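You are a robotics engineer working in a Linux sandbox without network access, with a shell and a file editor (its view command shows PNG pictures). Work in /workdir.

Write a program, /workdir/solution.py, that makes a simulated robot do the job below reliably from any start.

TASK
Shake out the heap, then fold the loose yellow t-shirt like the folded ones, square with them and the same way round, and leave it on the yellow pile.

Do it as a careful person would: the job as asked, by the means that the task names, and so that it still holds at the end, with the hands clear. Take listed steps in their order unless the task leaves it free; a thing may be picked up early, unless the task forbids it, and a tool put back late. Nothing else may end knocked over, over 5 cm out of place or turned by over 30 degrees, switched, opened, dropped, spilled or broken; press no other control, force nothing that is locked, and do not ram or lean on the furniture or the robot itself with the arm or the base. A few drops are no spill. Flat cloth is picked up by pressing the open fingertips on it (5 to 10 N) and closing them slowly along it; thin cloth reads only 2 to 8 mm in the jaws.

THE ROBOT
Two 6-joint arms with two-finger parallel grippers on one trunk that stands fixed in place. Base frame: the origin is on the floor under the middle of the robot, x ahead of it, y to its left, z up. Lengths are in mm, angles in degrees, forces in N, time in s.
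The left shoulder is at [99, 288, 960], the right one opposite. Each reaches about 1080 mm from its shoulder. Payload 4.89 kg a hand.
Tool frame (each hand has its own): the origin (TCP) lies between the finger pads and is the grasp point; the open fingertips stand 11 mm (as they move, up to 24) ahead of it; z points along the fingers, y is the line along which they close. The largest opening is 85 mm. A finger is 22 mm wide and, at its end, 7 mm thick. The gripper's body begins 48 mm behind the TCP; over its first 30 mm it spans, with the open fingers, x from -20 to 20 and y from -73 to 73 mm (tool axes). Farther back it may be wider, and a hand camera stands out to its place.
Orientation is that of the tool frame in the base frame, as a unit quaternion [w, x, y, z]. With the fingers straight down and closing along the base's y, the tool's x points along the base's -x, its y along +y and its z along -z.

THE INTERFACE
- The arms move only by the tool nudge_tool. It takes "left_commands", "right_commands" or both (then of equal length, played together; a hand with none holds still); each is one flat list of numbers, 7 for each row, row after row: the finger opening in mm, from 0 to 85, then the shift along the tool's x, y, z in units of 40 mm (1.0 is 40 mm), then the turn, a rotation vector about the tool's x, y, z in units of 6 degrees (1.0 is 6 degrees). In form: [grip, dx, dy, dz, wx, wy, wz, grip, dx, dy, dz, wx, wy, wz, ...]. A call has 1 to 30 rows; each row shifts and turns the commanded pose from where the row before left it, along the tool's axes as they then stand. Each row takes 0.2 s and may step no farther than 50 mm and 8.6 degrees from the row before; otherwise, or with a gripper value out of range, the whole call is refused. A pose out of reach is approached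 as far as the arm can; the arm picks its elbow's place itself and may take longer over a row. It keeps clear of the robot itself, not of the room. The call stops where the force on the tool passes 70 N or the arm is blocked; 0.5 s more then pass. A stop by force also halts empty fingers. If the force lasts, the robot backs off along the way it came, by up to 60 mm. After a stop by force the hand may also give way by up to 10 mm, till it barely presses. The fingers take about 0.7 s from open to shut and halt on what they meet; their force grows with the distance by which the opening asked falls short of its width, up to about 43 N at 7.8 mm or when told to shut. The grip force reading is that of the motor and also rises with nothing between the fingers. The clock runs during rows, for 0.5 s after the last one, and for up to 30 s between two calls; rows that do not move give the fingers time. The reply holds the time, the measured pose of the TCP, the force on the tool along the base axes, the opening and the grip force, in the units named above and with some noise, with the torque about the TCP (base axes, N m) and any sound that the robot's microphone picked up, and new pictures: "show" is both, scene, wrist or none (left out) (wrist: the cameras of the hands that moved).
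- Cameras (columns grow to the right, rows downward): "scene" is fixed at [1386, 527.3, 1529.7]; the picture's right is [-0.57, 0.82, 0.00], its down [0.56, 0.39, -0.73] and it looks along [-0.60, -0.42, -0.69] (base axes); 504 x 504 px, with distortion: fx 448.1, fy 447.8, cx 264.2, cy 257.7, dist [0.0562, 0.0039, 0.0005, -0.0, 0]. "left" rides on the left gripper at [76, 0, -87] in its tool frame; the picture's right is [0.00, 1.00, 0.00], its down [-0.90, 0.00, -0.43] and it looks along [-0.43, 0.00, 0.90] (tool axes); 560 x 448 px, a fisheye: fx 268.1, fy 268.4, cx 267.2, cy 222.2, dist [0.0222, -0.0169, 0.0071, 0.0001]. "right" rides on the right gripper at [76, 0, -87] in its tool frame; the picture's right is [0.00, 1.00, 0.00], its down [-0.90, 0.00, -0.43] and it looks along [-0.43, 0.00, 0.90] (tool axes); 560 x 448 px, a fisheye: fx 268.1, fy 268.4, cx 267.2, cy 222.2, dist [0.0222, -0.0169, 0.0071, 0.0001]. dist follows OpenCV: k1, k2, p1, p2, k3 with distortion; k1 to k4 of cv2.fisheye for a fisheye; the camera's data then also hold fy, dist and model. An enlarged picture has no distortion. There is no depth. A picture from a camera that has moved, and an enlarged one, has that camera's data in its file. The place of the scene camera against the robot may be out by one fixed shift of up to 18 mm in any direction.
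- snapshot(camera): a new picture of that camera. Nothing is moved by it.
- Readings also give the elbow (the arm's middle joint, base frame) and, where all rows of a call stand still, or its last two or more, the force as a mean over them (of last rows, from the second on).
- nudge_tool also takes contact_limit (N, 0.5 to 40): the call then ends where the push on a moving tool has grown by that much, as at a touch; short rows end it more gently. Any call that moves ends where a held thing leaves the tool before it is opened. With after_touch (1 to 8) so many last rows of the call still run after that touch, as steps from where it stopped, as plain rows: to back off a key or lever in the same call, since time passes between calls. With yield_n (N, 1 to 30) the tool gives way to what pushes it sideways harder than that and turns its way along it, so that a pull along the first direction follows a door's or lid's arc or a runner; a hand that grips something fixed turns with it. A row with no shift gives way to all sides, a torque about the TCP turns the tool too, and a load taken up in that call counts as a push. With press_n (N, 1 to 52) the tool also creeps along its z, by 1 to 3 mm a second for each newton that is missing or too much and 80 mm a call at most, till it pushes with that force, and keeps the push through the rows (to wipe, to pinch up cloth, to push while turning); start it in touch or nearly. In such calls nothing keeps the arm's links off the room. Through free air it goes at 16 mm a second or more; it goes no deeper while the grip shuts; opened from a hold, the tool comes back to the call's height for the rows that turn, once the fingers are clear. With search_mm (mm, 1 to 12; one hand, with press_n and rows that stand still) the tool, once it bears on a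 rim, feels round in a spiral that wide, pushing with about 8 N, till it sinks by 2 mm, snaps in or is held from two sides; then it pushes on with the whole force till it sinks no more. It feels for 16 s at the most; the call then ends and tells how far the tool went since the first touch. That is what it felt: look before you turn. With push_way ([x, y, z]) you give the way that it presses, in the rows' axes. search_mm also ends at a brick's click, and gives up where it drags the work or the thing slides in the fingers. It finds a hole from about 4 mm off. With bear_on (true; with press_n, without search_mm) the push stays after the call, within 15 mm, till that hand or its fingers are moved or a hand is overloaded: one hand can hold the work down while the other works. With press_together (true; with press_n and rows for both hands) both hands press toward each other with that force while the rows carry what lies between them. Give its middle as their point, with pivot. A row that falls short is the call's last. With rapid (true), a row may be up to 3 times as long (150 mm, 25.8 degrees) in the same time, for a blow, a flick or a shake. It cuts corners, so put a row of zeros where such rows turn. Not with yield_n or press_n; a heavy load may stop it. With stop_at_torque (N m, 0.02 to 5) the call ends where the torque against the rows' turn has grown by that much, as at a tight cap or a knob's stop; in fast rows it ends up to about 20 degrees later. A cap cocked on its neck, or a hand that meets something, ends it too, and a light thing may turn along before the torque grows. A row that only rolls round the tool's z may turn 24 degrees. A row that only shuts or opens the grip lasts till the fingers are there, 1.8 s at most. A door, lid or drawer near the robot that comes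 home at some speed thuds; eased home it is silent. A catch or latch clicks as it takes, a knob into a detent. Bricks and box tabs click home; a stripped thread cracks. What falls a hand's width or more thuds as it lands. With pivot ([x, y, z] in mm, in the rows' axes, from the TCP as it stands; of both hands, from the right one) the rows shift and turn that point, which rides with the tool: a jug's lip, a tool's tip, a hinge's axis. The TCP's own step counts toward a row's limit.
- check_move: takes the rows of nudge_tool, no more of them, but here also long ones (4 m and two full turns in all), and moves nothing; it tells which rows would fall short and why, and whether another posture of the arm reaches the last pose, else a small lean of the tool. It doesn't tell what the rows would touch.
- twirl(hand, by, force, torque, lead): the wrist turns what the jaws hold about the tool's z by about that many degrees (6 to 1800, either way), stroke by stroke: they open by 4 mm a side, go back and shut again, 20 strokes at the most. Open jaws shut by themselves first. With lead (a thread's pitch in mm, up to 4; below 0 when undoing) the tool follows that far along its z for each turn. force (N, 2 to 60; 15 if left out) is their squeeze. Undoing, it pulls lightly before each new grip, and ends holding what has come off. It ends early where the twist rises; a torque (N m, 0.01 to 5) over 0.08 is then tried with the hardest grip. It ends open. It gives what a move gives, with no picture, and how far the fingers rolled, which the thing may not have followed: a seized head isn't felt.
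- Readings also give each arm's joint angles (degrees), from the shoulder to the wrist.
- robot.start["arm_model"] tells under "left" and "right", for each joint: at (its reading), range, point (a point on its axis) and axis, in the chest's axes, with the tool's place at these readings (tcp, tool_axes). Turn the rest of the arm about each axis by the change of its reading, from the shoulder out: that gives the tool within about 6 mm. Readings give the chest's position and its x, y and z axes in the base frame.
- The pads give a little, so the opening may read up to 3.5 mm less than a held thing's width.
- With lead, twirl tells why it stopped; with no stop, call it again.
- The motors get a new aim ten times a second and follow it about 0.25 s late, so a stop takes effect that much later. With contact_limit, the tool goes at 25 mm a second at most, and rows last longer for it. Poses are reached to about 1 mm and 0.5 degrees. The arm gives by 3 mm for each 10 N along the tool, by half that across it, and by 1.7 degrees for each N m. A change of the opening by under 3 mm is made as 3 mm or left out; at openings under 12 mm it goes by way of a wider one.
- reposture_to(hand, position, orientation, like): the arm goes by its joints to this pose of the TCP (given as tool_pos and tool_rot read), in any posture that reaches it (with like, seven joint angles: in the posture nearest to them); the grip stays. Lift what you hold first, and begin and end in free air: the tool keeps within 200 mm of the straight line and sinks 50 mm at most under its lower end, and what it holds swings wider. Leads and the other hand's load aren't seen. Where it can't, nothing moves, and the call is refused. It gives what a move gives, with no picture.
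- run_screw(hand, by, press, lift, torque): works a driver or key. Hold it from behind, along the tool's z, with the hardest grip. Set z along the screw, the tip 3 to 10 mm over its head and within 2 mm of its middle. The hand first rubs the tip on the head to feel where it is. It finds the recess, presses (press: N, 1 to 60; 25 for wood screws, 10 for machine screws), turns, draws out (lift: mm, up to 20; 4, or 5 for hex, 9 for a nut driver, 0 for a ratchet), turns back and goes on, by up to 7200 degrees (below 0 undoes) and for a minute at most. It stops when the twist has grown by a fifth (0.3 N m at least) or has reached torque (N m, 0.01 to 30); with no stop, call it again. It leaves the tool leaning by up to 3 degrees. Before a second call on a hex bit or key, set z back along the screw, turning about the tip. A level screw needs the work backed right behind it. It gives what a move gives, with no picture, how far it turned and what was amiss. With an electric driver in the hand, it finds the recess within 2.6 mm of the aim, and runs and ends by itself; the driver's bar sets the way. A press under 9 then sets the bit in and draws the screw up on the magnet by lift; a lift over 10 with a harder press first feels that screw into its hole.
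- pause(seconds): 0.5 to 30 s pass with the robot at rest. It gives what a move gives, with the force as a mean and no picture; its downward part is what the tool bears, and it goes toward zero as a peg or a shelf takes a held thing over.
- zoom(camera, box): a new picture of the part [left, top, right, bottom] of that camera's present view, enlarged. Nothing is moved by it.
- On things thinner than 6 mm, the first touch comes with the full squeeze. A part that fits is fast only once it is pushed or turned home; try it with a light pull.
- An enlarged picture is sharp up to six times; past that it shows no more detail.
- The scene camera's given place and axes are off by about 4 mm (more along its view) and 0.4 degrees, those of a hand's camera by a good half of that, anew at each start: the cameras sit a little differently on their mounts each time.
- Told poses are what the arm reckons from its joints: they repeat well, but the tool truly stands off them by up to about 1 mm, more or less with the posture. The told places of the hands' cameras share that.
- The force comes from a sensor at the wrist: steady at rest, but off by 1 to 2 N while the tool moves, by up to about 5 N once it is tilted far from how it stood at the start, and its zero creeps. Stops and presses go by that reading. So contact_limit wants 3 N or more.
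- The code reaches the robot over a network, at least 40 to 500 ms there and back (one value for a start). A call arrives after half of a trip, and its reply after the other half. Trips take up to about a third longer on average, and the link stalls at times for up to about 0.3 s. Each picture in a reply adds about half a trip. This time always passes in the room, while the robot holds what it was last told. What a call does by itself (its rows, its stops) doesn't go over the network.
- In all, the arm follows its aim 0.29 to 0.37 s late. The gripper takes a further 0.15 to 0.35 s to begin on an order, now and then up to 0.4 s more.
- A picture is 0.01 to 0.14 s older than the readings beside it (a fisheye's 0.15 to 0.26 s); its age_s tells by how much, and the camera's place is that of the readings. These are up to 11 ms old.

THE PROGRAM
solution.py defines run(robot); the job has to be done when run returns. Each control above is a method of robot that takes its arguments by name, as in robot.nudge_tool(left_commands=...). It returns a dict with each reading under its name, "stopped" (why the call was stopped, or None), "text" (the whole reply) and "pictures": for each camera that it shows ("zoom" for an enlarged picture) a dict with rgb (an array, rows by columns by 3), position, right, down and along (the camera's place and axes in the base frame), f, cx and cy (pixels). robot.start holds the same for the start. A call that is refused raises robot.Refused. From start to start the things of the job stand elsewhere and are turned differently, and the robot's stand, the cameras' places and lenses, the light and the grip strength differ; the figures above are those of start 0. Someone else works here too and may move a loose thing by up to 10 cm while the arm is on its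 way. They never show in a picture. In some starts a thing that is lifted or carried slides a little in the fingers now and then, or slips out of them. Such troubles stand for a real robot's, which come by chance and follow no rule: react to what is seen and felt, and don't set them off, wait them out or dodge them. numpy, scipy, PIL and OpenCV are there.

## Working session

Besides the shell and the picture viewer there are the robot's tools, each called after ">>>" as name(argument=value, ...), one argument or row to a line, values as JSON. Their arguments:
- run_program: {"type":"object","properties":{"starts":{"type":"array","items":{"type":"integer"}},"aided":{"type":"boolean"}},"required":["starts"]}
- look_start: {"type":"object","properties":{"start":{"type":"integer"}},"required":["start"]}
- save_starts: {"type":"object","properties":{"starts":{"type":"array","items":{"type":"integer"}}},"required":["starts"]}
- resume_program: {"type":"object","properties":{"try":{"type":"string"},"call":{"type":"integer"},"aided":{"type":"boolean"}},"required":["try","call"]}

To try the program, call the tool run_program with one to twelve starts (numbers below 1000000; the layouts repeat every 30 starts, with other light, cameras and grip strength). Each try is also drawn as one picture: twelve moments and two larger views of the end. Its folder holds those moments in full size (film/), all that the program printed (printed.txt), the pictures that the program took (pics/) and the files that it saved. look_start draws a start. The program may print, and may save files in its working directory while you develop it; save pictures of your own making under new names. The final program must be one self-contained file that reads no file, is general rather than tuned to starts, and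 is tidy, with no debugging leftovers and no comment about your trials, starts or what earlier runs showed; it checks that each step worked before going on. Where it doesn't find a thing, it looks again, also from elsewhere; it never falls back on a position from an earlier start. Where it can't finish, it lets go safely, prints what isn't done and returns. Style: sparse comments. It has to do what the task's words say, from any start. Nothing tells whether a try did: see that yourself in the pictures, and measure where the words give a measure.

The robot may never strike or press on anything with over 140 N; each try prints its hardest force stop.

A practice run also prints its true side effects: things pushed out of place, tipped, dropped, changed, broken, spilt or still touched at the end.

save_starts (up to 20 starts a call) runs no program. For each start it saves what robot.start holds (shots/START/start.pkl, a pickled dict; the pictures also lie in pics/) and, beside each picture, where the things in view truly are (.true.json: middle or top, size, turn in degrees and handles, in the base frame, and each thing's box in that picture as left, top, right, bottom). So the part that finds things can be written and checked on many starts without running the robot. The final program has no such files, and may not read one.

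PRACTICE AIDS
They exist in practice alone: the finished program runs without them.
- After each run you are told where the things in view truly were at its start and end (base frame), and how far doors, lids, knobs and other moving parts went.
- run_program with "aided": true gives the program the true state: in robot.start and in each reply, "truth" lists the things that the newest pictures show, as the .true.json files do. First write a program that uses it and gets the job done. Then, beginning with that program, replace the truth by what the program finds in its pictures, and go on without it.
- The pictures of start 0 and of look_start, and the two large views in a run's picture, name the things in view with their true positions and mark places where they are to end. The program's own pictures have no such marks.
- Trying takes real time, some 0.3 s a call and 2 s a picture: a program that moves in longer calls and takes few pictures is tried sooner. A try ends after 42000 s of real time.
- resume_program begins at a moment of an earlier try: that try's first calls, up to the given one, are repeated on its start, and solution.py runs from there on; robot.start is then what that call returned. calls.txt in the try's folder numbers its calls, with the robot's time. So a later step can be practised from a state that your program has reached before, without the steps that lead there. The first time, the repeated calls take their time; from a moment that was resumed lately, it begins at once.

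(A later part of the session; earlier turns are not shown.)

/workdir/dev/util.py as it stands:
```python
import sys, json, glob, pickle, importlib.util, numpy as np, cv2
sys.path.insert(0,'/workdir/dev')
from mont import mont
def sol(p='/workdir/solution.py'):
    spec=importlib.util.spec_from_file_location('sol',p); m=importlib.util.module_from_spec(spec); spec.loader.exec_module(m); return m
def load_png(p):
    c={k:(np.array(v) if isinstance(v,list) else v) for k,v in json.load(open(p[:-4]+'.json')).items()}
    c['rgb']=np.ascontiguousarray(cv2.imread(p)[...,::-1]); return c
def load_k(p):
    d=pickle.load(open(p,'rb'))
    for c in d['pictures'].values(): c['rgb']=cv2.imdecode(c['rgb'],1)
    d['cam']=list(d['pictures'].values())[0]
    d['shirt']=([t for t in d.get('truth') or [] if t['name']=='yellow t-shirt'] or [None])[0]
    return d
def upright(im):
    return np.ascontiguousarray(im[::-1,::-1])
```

>>> run_program(
  starts=[32,33,34,35,38,40,43,45,53,57,60,107],
  aided=false,
)

```text
start 32: the program ran to its end; ended at 161 s after 63 calls; force stops 0; side effects: none; picture: runs/031_start32/film.png
truly, at the start (base frame, mm): yellow pile top [826.0, -170.0, 808.0], turned -104.0 degrees; yellow t-shirt middle [794.0, 331.0, 772.0], its own corners (two of the hem, then the upper outer ends) [[879.0, 346.0, 742.0], [802.0, 327.0, 741.0], [746.0, 429.0, 741.0], [851.0, 257.0, 741.0]], the middle of its top edge [704.0, 358.0, 742.0], 21% lying open
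truly, at the end (base frame, mm): yellow pile top [826.0, -170.0, 808.0], turned -104.0 degrees; yellow t-shirt middle [782.0, -279.0, 801.0], its own corners (two of the hem, then the upper outer ends) [[877.0, -266.0, 804.0], [873.0, -330.0, 803.0], [805.0, -342.0, 799.0], [845.0, -227.0, 799.0]], the middle of its top edge [889.0, -303.0, 796.0], 28% lying open; folded yellow t-shirt middle [793.0, -279.0, 777.0], turned -103.0 degrees; folded yellow t-shirt middle [802.0, -280.0, 756.0], turned -106.0 degrees; shirt board middle [799.0, -276.0, 743.0], turned -104.0 degrees

start 33: the program ran to its end; ended at 220 s after 81 calls; force stops 0; side effects: none; picture: runs/031_start33/film.png
truly, at the start (base frame, mm): yellow pile top [822.0, -82.0, 808.0], turned -99.0 degrees; yellow t-shirt middle [792.0, 354.0, 772.0], its own corners (two of the hem, then the upper outer ends) [[802.0, 397.0, 741.0], [821.0, 348.0, 742.0], [804.0, 241.0, 741.0], [738.0, 392.0, 741.0]], the middle of its top edge [790.0, 319.0, 783.0], 20% lying open; folded yellow t-shirt middle [799.0, -194.0, 777.0], turned -98.0 degrees
truly, at the end (base frame, mm): yellow pile top [822.0, -82.0, 808.0], turned -99.0 degrees; yellow t-shirt middle [793.0, -190.0, 801.0], its own corners (two of the hem, then the upper outer ends) [[879.0, -180.0, 798.0], [869.0, -237.0, 802.0], [837.0, -194.0, 800.0], [851.0, -125.0, 801.0]], the middle of its top edge [903.0, -210.0, 789.0], 28% lying open; folded yellow t-shirt middle [799.0, -194.0, 777.0], turned -98.0 degrees; folded yellow t-shirt middle [809.0, -198.0, 756.0], turned -100.0 degrees; shirt board middle [805.0, -190.0, 743.0], turned -99.0 degrees

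start 34: the program ran to its end; ended at 192 s after 67 calls; force stops 0; side effects: none; picture: runs/031_start34/film.png
truly, at the start (base frame, mm): yellow pile top [743.0, -160.0, 808.0], turned -83.0 degrees; yellow t-shirt middle [796.0, 349.0, 772.0], its own corners (two of the hem, then the upper outer ends) [[711.0, 334.0, 742.0], [788.0, 353.0, 741.0], [844.0, 251.0, 741.0], [739.0, 423.0, 741.0]], the middle of its top edge [886.0, 322.0, 742.0], 20% lying open; folded yellow t-shirt middle [752.0, -274.0, 777.0], turned -82.0 degrees; folded yellow t-shirt middle [764.0, -264.0, 756.0], turned -84.0 degrees; shirt board middle [757.0, -269.0, 743.0], turned -83.0 degrees
truly, at the end (base frame, mm): yellow pile top [743.0, -160.0, 808.0], turned -83.0 degrees; yellow t-shirt middle [736.0, -277.0, 801.0], its own corners (two of the hem, then the upper outer ends) [[811.0, -238.0, 795.0], [812.0, -306.0, 804.0], [781.0, -303.0, 798.0], [771.0, -219.0, 797.0]], the middle of its top edge [850.0, -254.0, 789.0], 28% lying open; folded yellow t-shirt middle [752.0, -274.0, 777.0], turned -81.0 degrees; folded yellow t-shirt middle [763.0, -263.0, 756.0], turned -84.0 degrees; shirt board middle [757.0, -269.0, 743.0], turned -83.0 degrees

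start 35: the program ran to its end; ended at 169 s after 60 calls; force stops 0; side effects: none; picture: runs/031_start35/film.png
truly, at the start (base frame, mm): yellow pile top [818.0, -157.0, 808.0], turned -109.0 degrees; yellow t-shirt middle [794.0, 331.0, 772.0], its own corners (two of the hem, then the upper outer ends) [[879.0, 346.0, 742.0], [802.0, 327.0, 741.0], [746.0, 429.0, 741.0], [851.0, 257.0, 741.0]], the middle of its top edge [704.0, 358.0, 742.0], 21% lying open
truly, at the end (base frame, mm): yellow pile top [818.0, -157.0, 808.0], turned -109.0 degrees; yellow t-shirt middle [766.0, -258.0, 802.0], its own corners (two of the hem, then the upper outer ends) [[846.0, -266.0, 809.0], [840.0, -311.0, 798.0], [792.0, -310.0, 805.0], [827.0, -237.0, 797.0]], the middle of its top edge [866.0, -299.0, 790.0], 26% lying open; folded yellow t-shirt middle [776.0, -264.0, 777.0], turned -108.0 degrees; folded yellow t-shirt middle [785.0, -263.0, 756.0], turned -110.0 degrees; shirt board middle [782.0, -261.0, 743.0], turned -109.0 degrees

start 38: the program ran to its end; ended at 179 s after 59 calls; force stops 0; side effects: none; picture: runs/031_start38/film.png
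truly, at the start (base frame, mm): yellow pile top [745.0, -111.0, 808.0], turned -58.0 degrees; yellow t-shirt middle [794.0, 331.0, 772.0], its own corners (two of the hem, then the upper outer ends) [[879.0, 346.0, 742.0], [802.0, 327.0, 741.0], [746.0, 429.0, 741.0], [851.0, 257.0, 741.0]], the middle of its top edge [704.0, 358.0, 742.0], 21% lying open; folded yellow t-shirt middle [801.0, -211.0, 777.0], turned -57.0 degrees; folded yellow t-shirt middle [806.0, -206.0, 756.0], turned -60.0 degrees; shirt board middle [803.0, -205.0, 743.0], turned -58.0 degrees
truly, at the end (base frame, mm): yellow pile top [745.0, -111.0, 808.0], turned -58.0 degrees; yellow t-shirt middle [799.0, -216.0, 801.0], its own corners (two of the hem, then the upper outer ends) [[852.0, -159.0, 808.0], [882.0, -202.0, 799.0], [862.0, -210.0, 803.0], [804.0, -127.0, 804.0]], the middle of its top edge [895.0, -156.0, 789.0], 28% lying open; folded yellow t-shirt middle [801.0, -211.0, 777.0], turned -57.0 degrees; folded yellow t-shirt middle [806.0, -206.0, 756.0], turned -60.0 degrees; shirt board middle [803.0, -205.0, 743.0], turned -58.0 degrees

start 40: the program ran to its end; ended at 173 s after 63 calls; force stops 0; side effects: none; picture: runs/031_start40/film.png
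truly, at the start (base frame, mm): yellow pile top [865.0, -150.0, 808.0], turned -112.0 degrees; yellow t-shirt middle [794.0, 331.0, 772.0], its own corners (two of the hem, then the upper outer ends) [[879.0, 346.0, 742.0], [802.0, 327.0, 741.0], [746.0, 429.0, 741.0], [851.0, 257.0, 741.0]], the middle of its top edge [704.0, 358.0, 742.0], 21% lying open; folded yellow t-shirt middle [818.0, -254.0, 777.0], turned -110.0 degrees; folded yellow t-shirt middle [827.0, -251.0, 756.0], turned -113.0 degrees
truly, at the end (base frame, mm): yellow pile top [865.0, -150.0, 808.0], turned -112.0 degrees; yellow t-shirt middle [804.0, -245.0, 801.0], its own corners (two of the hem, then the upper outer ends) [[897.0, -249.0, 797.0], [847.0, -313.0, 801.0], [827.0, -297.0, 797.0], [850.0, -222.0, 803.0]], the middle of its top edge [911.0, -277.0, 789.0], 28% lying open; folded yellow t-shirt middle [818.0, -254.0, 777.0], turned -110.0 degrees; folded yellow t-shirt middle [827.0, -251.0, 756.0], turned -113.0 degrees; shirt board middle [825.0, -252.0, 743.0], turned -112.0 degrees

start 43: the program ran to its end; ended at 189 s after 71 calls; force stops 0; side effects: none; picture: runs/031_start43/film.png
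truly, at the start (base frame, mm): yellow pile top [826.0, -174.0, 808.0], turned -93.0 degrees; yellow t-shirt middle [798.0, 326.0, 772.0], its own corners (two of the hem, then the upper outer ends) [[788.0, 283.0, 741.0], [769.0, 332.0, 742.0], [786.0, 439.0, 741.0], [852.0, 288.0, 741.0]], the middle of its top edge [800.0, 361.0, 783.0], 19% lying open; folded yellow t-shirt middle [814.0, -288.0, 777.0], turned -92.0 degrees; folded yellow t-shirt middle [824.0, -287.0, 756.0], turned -95.0 degrees
truly, at the end (base frame, mm): yellow pile top [826.0, -174.0, 808.0], turned -93.0 degrees; yellow t-shirt middle [805.0, -283.0, 800.0], its own corners (two of the hem, then the upper outer ends) [[890.0, -257.0, 801.0], [889.0, -328.0, 797.0], [865.0, -332.0, 799.0], [853.0, -215.0, 797.0]], the middle of its top edge [916.0, -280.0, 789.0], 28% lying open; folded yellow t-shirt middle [814.0, -288.0, 777.0], turned -92.0 degrees; folded yellow t-shirt middle [824.0, -287.0, 756.0], turned -95.0 degrees; shirt board middle [819.0, -284.0, 743.0], turned -93.0 degrees

start 45: the program ran to its end; ended at 231 s after 84 calls; force stops 0; side effects: none; picture: runs/031_start45/film.png
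truly, at the start (base frame, mm): yellow pile top [747.0, -135.0, 808.0], turned -58.0 degrees; yellow t-shirt middle [794.0, 331.0, 772.0], its own corners (two of the hem, then the upper outer ends) [[879.0, 346.0, 742.0], [802.0, 327.0, 741.0], [746.0, 429.0, 741.0], [851.0, 257.0, 741.0]], the middle of its top edge [704.0, 358.0, 742.0], 21% lying open; folded yellow t-shirt middle [803.0, -235.0, 777.0], turned -57.0 degrees; folded yellow t-shirt middle [808.0, -230.0, 756.0], turned -60.0 degrees; shirt board middle [805.0, -228.0, 743.0], turned -58.0 degrees
truly, at the end (base frame, mm): yellow pile top [747.0, -135.0, 808.0], turned -58.0 degrees; yellow t-shirt middle [789.0, -241.0, 801.0], its own corners (two of the hem, then the upper outer ends) [[836.0, -182.0, 806.0], [867.0, -212.0, 802.0], [850.0, -283.0, 809.0], [820.0, -177.0, 797.0]], the middle of its top edge [886.0, -185.0, 789.0], 28% lying open; folded yellow t-shirt middle [803.0, -235.0, 777.0], turned -57.0 degrees; folded yellow t-shirt middle [808.0, -230.0, 756.0], turned -60.0 degrees; shirt board middle [805.0, -228.0, 743.0], turned -58.0 degrees

start 53: the program ran to its end; ended at 372 s after 138 calls; force stops 0; side effects: none; picture: runs/031_start53/film.png
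truly, at the start (base frame, mm): yellow pile top [778.0, -185.0, 808.0], turned -81.0 degrees; yellow t-shirt middle [792.0, 354.0, 772.0], its own corners (two of the hem, then the upper outer ends) [[802.0, 397.0, 741.0], [821.0, 348.0, 742.0], [804.0, 241.0, 741.0], [738.0, 392.0, 741.0]], the middle of its top edge [790.0, 319.0, 783.0], 20% lying open
truly, at the end (base frame, mm): yellow pile top [778.0, -185.0, 808.0], turned -81.0 degrees; yellow t-shirt middle [786.0, -297.0, 802.0], its own corners (two of the hem, then the upper outer ends) [[864.0, -272.0, 800.0], [867.0, -304.0, 798.0], [843.0, -359.0, 803.0], [827.0, -237.0, 807.0]], the middle of its top edge [887.0, -264.0, 789.0], 26% lying open; folded yellow t-shirt middle [791.0, -299.0, 777.0], turned -79.0 degrees; folded yellow t-shirt middle [802.0, -287.0, 756.0], turned -82.0 degrees; shirt board middle [796.0, -293.0, 743.0], turned -81.0 degrees

start 57: the program ran to its end; ended at 180 s after 66 calls; force stops 0; side effects: none; picture: runs/031_start57/film.png
truly, at the start (base frame, mm): yellow pile top [802.0, -163.0, 808.0], turned -79.0 degrees; yellow t-shirt middle [796.0, 349.0, 772.0], its own corners (two of the hem, then the upper outer ends) [[711.0, 334.0, 742.0], [788.0, 353.0, 741.0], [844.0, 251.0, 741.0], [739.0, 423.0, 741.0]], the middle of its top edge [886.0, 322.0, 742.0], 20% lying open; folded yellow t-shirt middle [820.0, -276.0, 777.0], turned -77.0 degrees; folded yellow t-shirt middle [830.0, -264.0, 756.0], turned -80.0 degrees; shirt board middle [824.0, -271.0, 743.0], turned -79.0 degrees
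truly, at the end (base frame, mm): yellow pile top [802.0, -163.0, 808.0], turned -79.0 degrees; yellow t-shirt middle [807.0, -279.0, 802.0], its own corners (two of the hem, then the upper outer ends) [[883.0, -240.0, 810.0], [877.0, -341.0, 809.0], [863.0, -292.0, 799.0], [840.0, -212.0, 801.0]], the middle of its top edge [914.0, -252.0, 791.0], 27% lying open; folded yellow t-shirt middle [819.0, -276.0, 777.0], turned -77.0 degrees; folded yellow t-shirt middle [830.0, -264.0, 756.0], turned -80.0 degrees; shirt board middle [824.0, -271.0, 743.0], turned -79.0 degrees

start 60: the program ran to its end; ended at 426 s after 154 calls; force stops 0; side effects: none; picture: runs/031_start60/film.png
truly, at the start (base frame, mm): yellow pile top [856.0, -89.0, 808.0], turned -108.0 degrees; yellow t-shirt middle [796.0, 349.0, 772.0], its own corners (two of the hem, then the upper outer ends) [[711.0, 334.0, 742.0], [788.0, 353.0, 741.0], [844.0, 251.0, 741.0], [739.0, 423.0, 741.0]], the middle of its top edge [886.0, 322.0, 742.0], 20% lying open; folded yellow t-shirt middle [816.0, -196.0, 777.0], turned -107.0 degrees; folded yellow t-shirt middle [825.0, -195.0, 756.0], turned -109.0 degrees
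truly, at the end (base frame, mm): yellow pile top [856.0, -89.0, 808.0], turned -108.0 degrees; yellow t-shirt middle [805.0, -189.0, 801.0], its own corners (two of the hem, then the upper outer ends) [[882.0, -199.0, 800.0], [870.0, -241.0, 797.0], [840.0, -238.0, 806.0], [881.0, -141.0, 799.0]], the middle of its top edge [917.0, -221.0, 789.0], 27% lying open; folded yellow t-shirt middle [816.0, -196.0, 777.0], turned -107.0 degrees; folded yellow t-shirt middle [825.0, -195.0, 756.0], turned -109.0 degrees; shirt board middle [822.0, -193.0, 743.0], turned -108.0 degrees
Setback: the sides do not lie straight

start 107: the program ran to its end; ended at 188 s after 66 calls; force stops 0; side effects: none; picture: runs/031_start107/film.png
truly, at the start (base frame, mm): yellow pile top [840.0, -179.0, 808.0], turned -104.0 degrees; yellow t-shirt middle [796.0, 349.0, 772.0], its own corners (two of the hem, then the upper outer ends) [[711.0, 334.0, 742.0], [788.0, 353.0, 741.0], [844.0, 251.0, 741.0], [739.0, 423.0, 741.0]], the middle of its top edge [886.0, 322.0, 742.0], 20% lying open
truly, at the end (base frame, mm): yellow pile top [840.0, -179.0, 808.0], turned -104.0 degrees; yellow t-shirt middle [791.0, -290.0, 804.0], its own corners (two of the hem, then the upper outer ends) [[875.0, -309.0, 801.0], [846.0, -338.0, 794.0], [813.0, -341.0, 806.0], [855.0, -233.0, 799.0]], the middle of its top edge [898.0, -322.0, 789.0], 27% lying open; folded yellow t-shirt middle [807.0, -289.0, 777.0], turned -103.0 degrees; folded yellow t-shirt middle [816.0, -290.0, 756.0], turned -106.0 degrees; shirt board middle [813.0, -286.0, 743.0], turned -104.0 degrees
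```

```bash
cd /workdir; python dev/endf.py view/e31.png 031 32 33 34 35 38 40 43 45 53 57 60 107
```

```text
s32 edges [-3. -3.] [-5.  8.] size [-2. 10.] print [-8. -9.] out 6 slant -42
s33 edges [ -2. -17.] [ 3. -3.] size [ 4. 15.] print [4. 4.] out 3 slant -34
s34 edges [-11.  -4.] [-4.  1.] size [7. 5.] print [4. 4.] out 6 slant -42
s35 edges [-5.  0.] [-6.  8.] size [-1.  7.] print [-4. -2.] out 6 slant -41
s38 edges [  0. -12.] [11. -4.] size [11.  8.] print [  9. -14.] out 2 slant -47
s40 edges [-11.  -5.] [-5. 11.] size [ 6. 15.] print [ 1. 13.] out 5 slant -48
s43 edges [-6. -2.] [ 0. 10.] size [ 7. 11.] print [3. 3.] out 4 slant -51
s45 edges [-8. -4.] [-8. 10.] size [-0. 14.] print [-5. -1.] out 6 slant -51
s53 edges [1. 8.] [-1. 10.] size [-2.  2.] print [ 6. 11.] out 4 slant -41
s57 edges [-7.  1.] [-3.  1.] size [ 4. -0.] print [-1. -0.] out 5 slant -37
s60 edges [-5.  3.] [-4.  4.] size [1. 1.] print [4. 5.] out 6 slant -48
s107 edges [ -7. -12.] [-6.  5.] size [ 1. 17.] print [ -4. -14.] out 4 slant -48
```

View /workdir/view/e31.png

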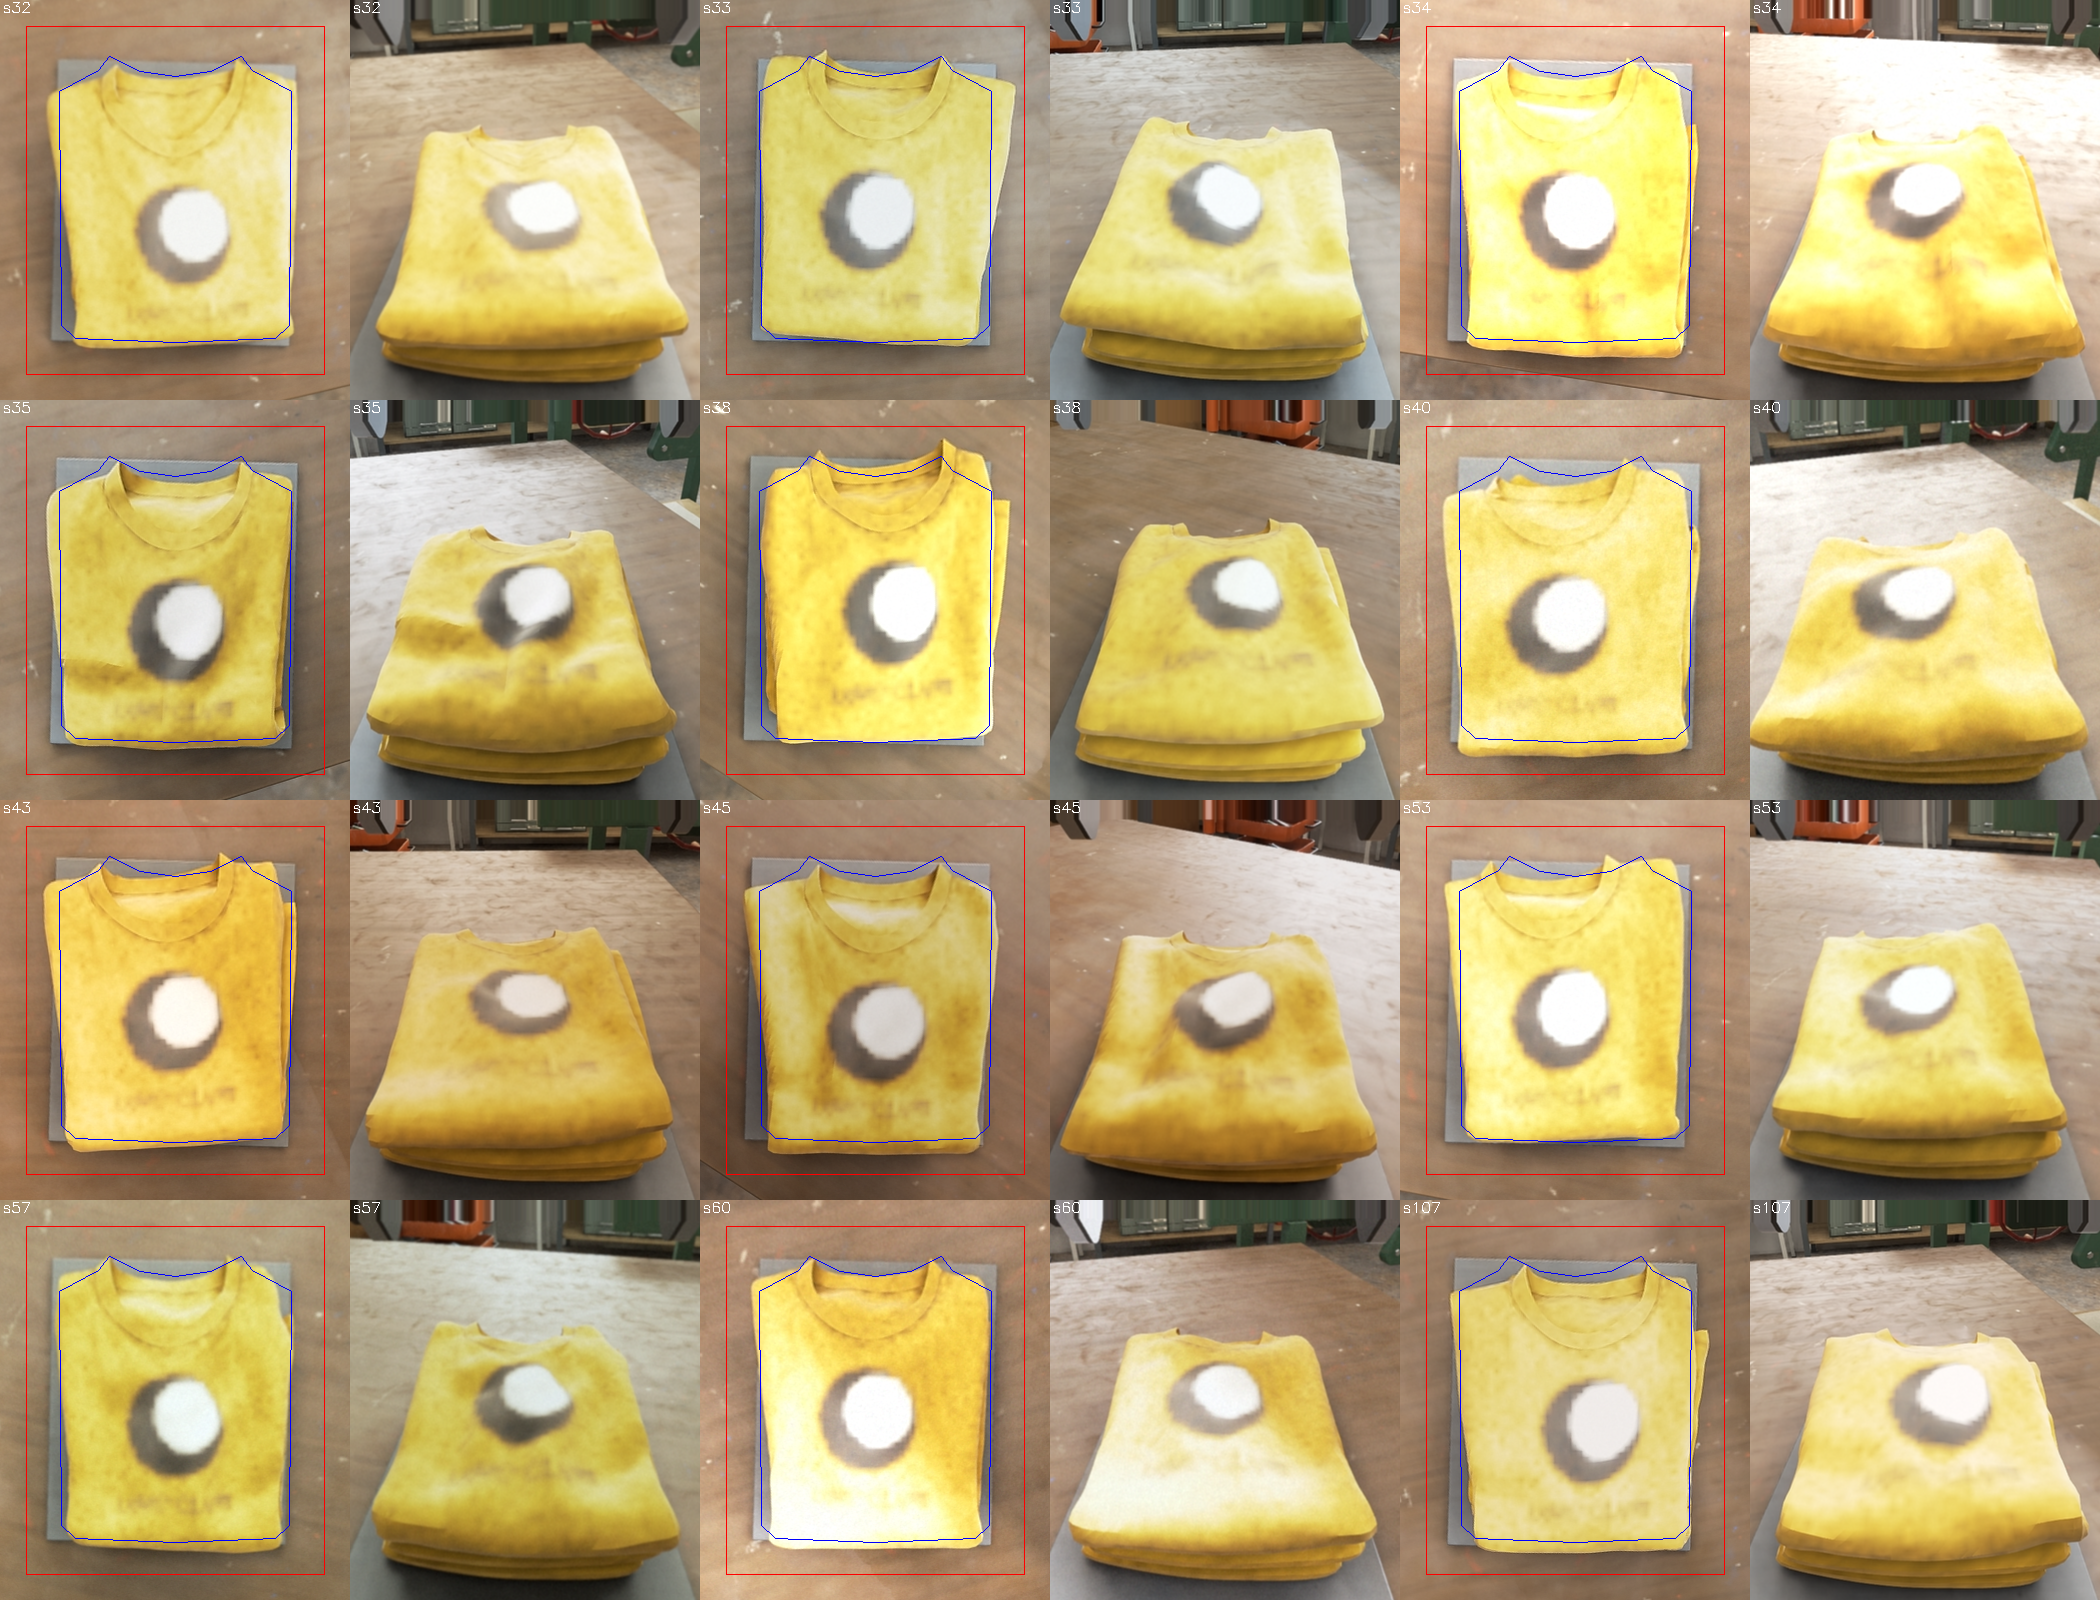

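```bash
cd /workdir && cmp solution.py dev/final_031.py && echo same && wc -l solution.py && ls && ls tries 2>/dev/null | tail -20; cat dev/seq.py
```

```text
same
1109 solution.py
dev
mockrun
pics
runs
shots
solution.py
start0
view
# seq.py OUT RUN START [first last] : the left camera's views, from above
import sys, glob
sys.path.insert(0,'/workdir/dev')
from util import *
S=sol('/workdir/dev/final_solution.py')
out,run,s=sys.argv[1:4]
fs=[f for f in sorted(glob.glob(f'/workdir/runs/{run}_start{s}/pics/*_zoom.png')) if load_png(f)['position'][1]>0]
a,b=(int(sys.argv[4]),int(sys.argv[5])) if len(sys.argv)>4 else (0,len(fs))
mm=float(sys.argv[6]) if len(sys.argv)>6 else 2.6
ims=[];names=[]
for i,f in list(enumerate(fs))[a:b]:
    c=load_png(f)
    g=np.stack(np.meshgrid(np.arange(1070,510,-mm),np.arange(560,-140,-mm),indexing='ij'),-1)
    px=S.project(c,np.dstack([g,np.full(g.shape[:2],748)])).astype(np.float32)
    ims.append(cv2.remap(c['rgb'],px[...,0],px[...,1],cv2.INTER_AREA)[...,::-1].copy()); names.append('%d %s'%(i,f.split('/')[-1][:3]))
mont(ims,out,int(2000/(700/mm)),None,names); print(len(fs))
```

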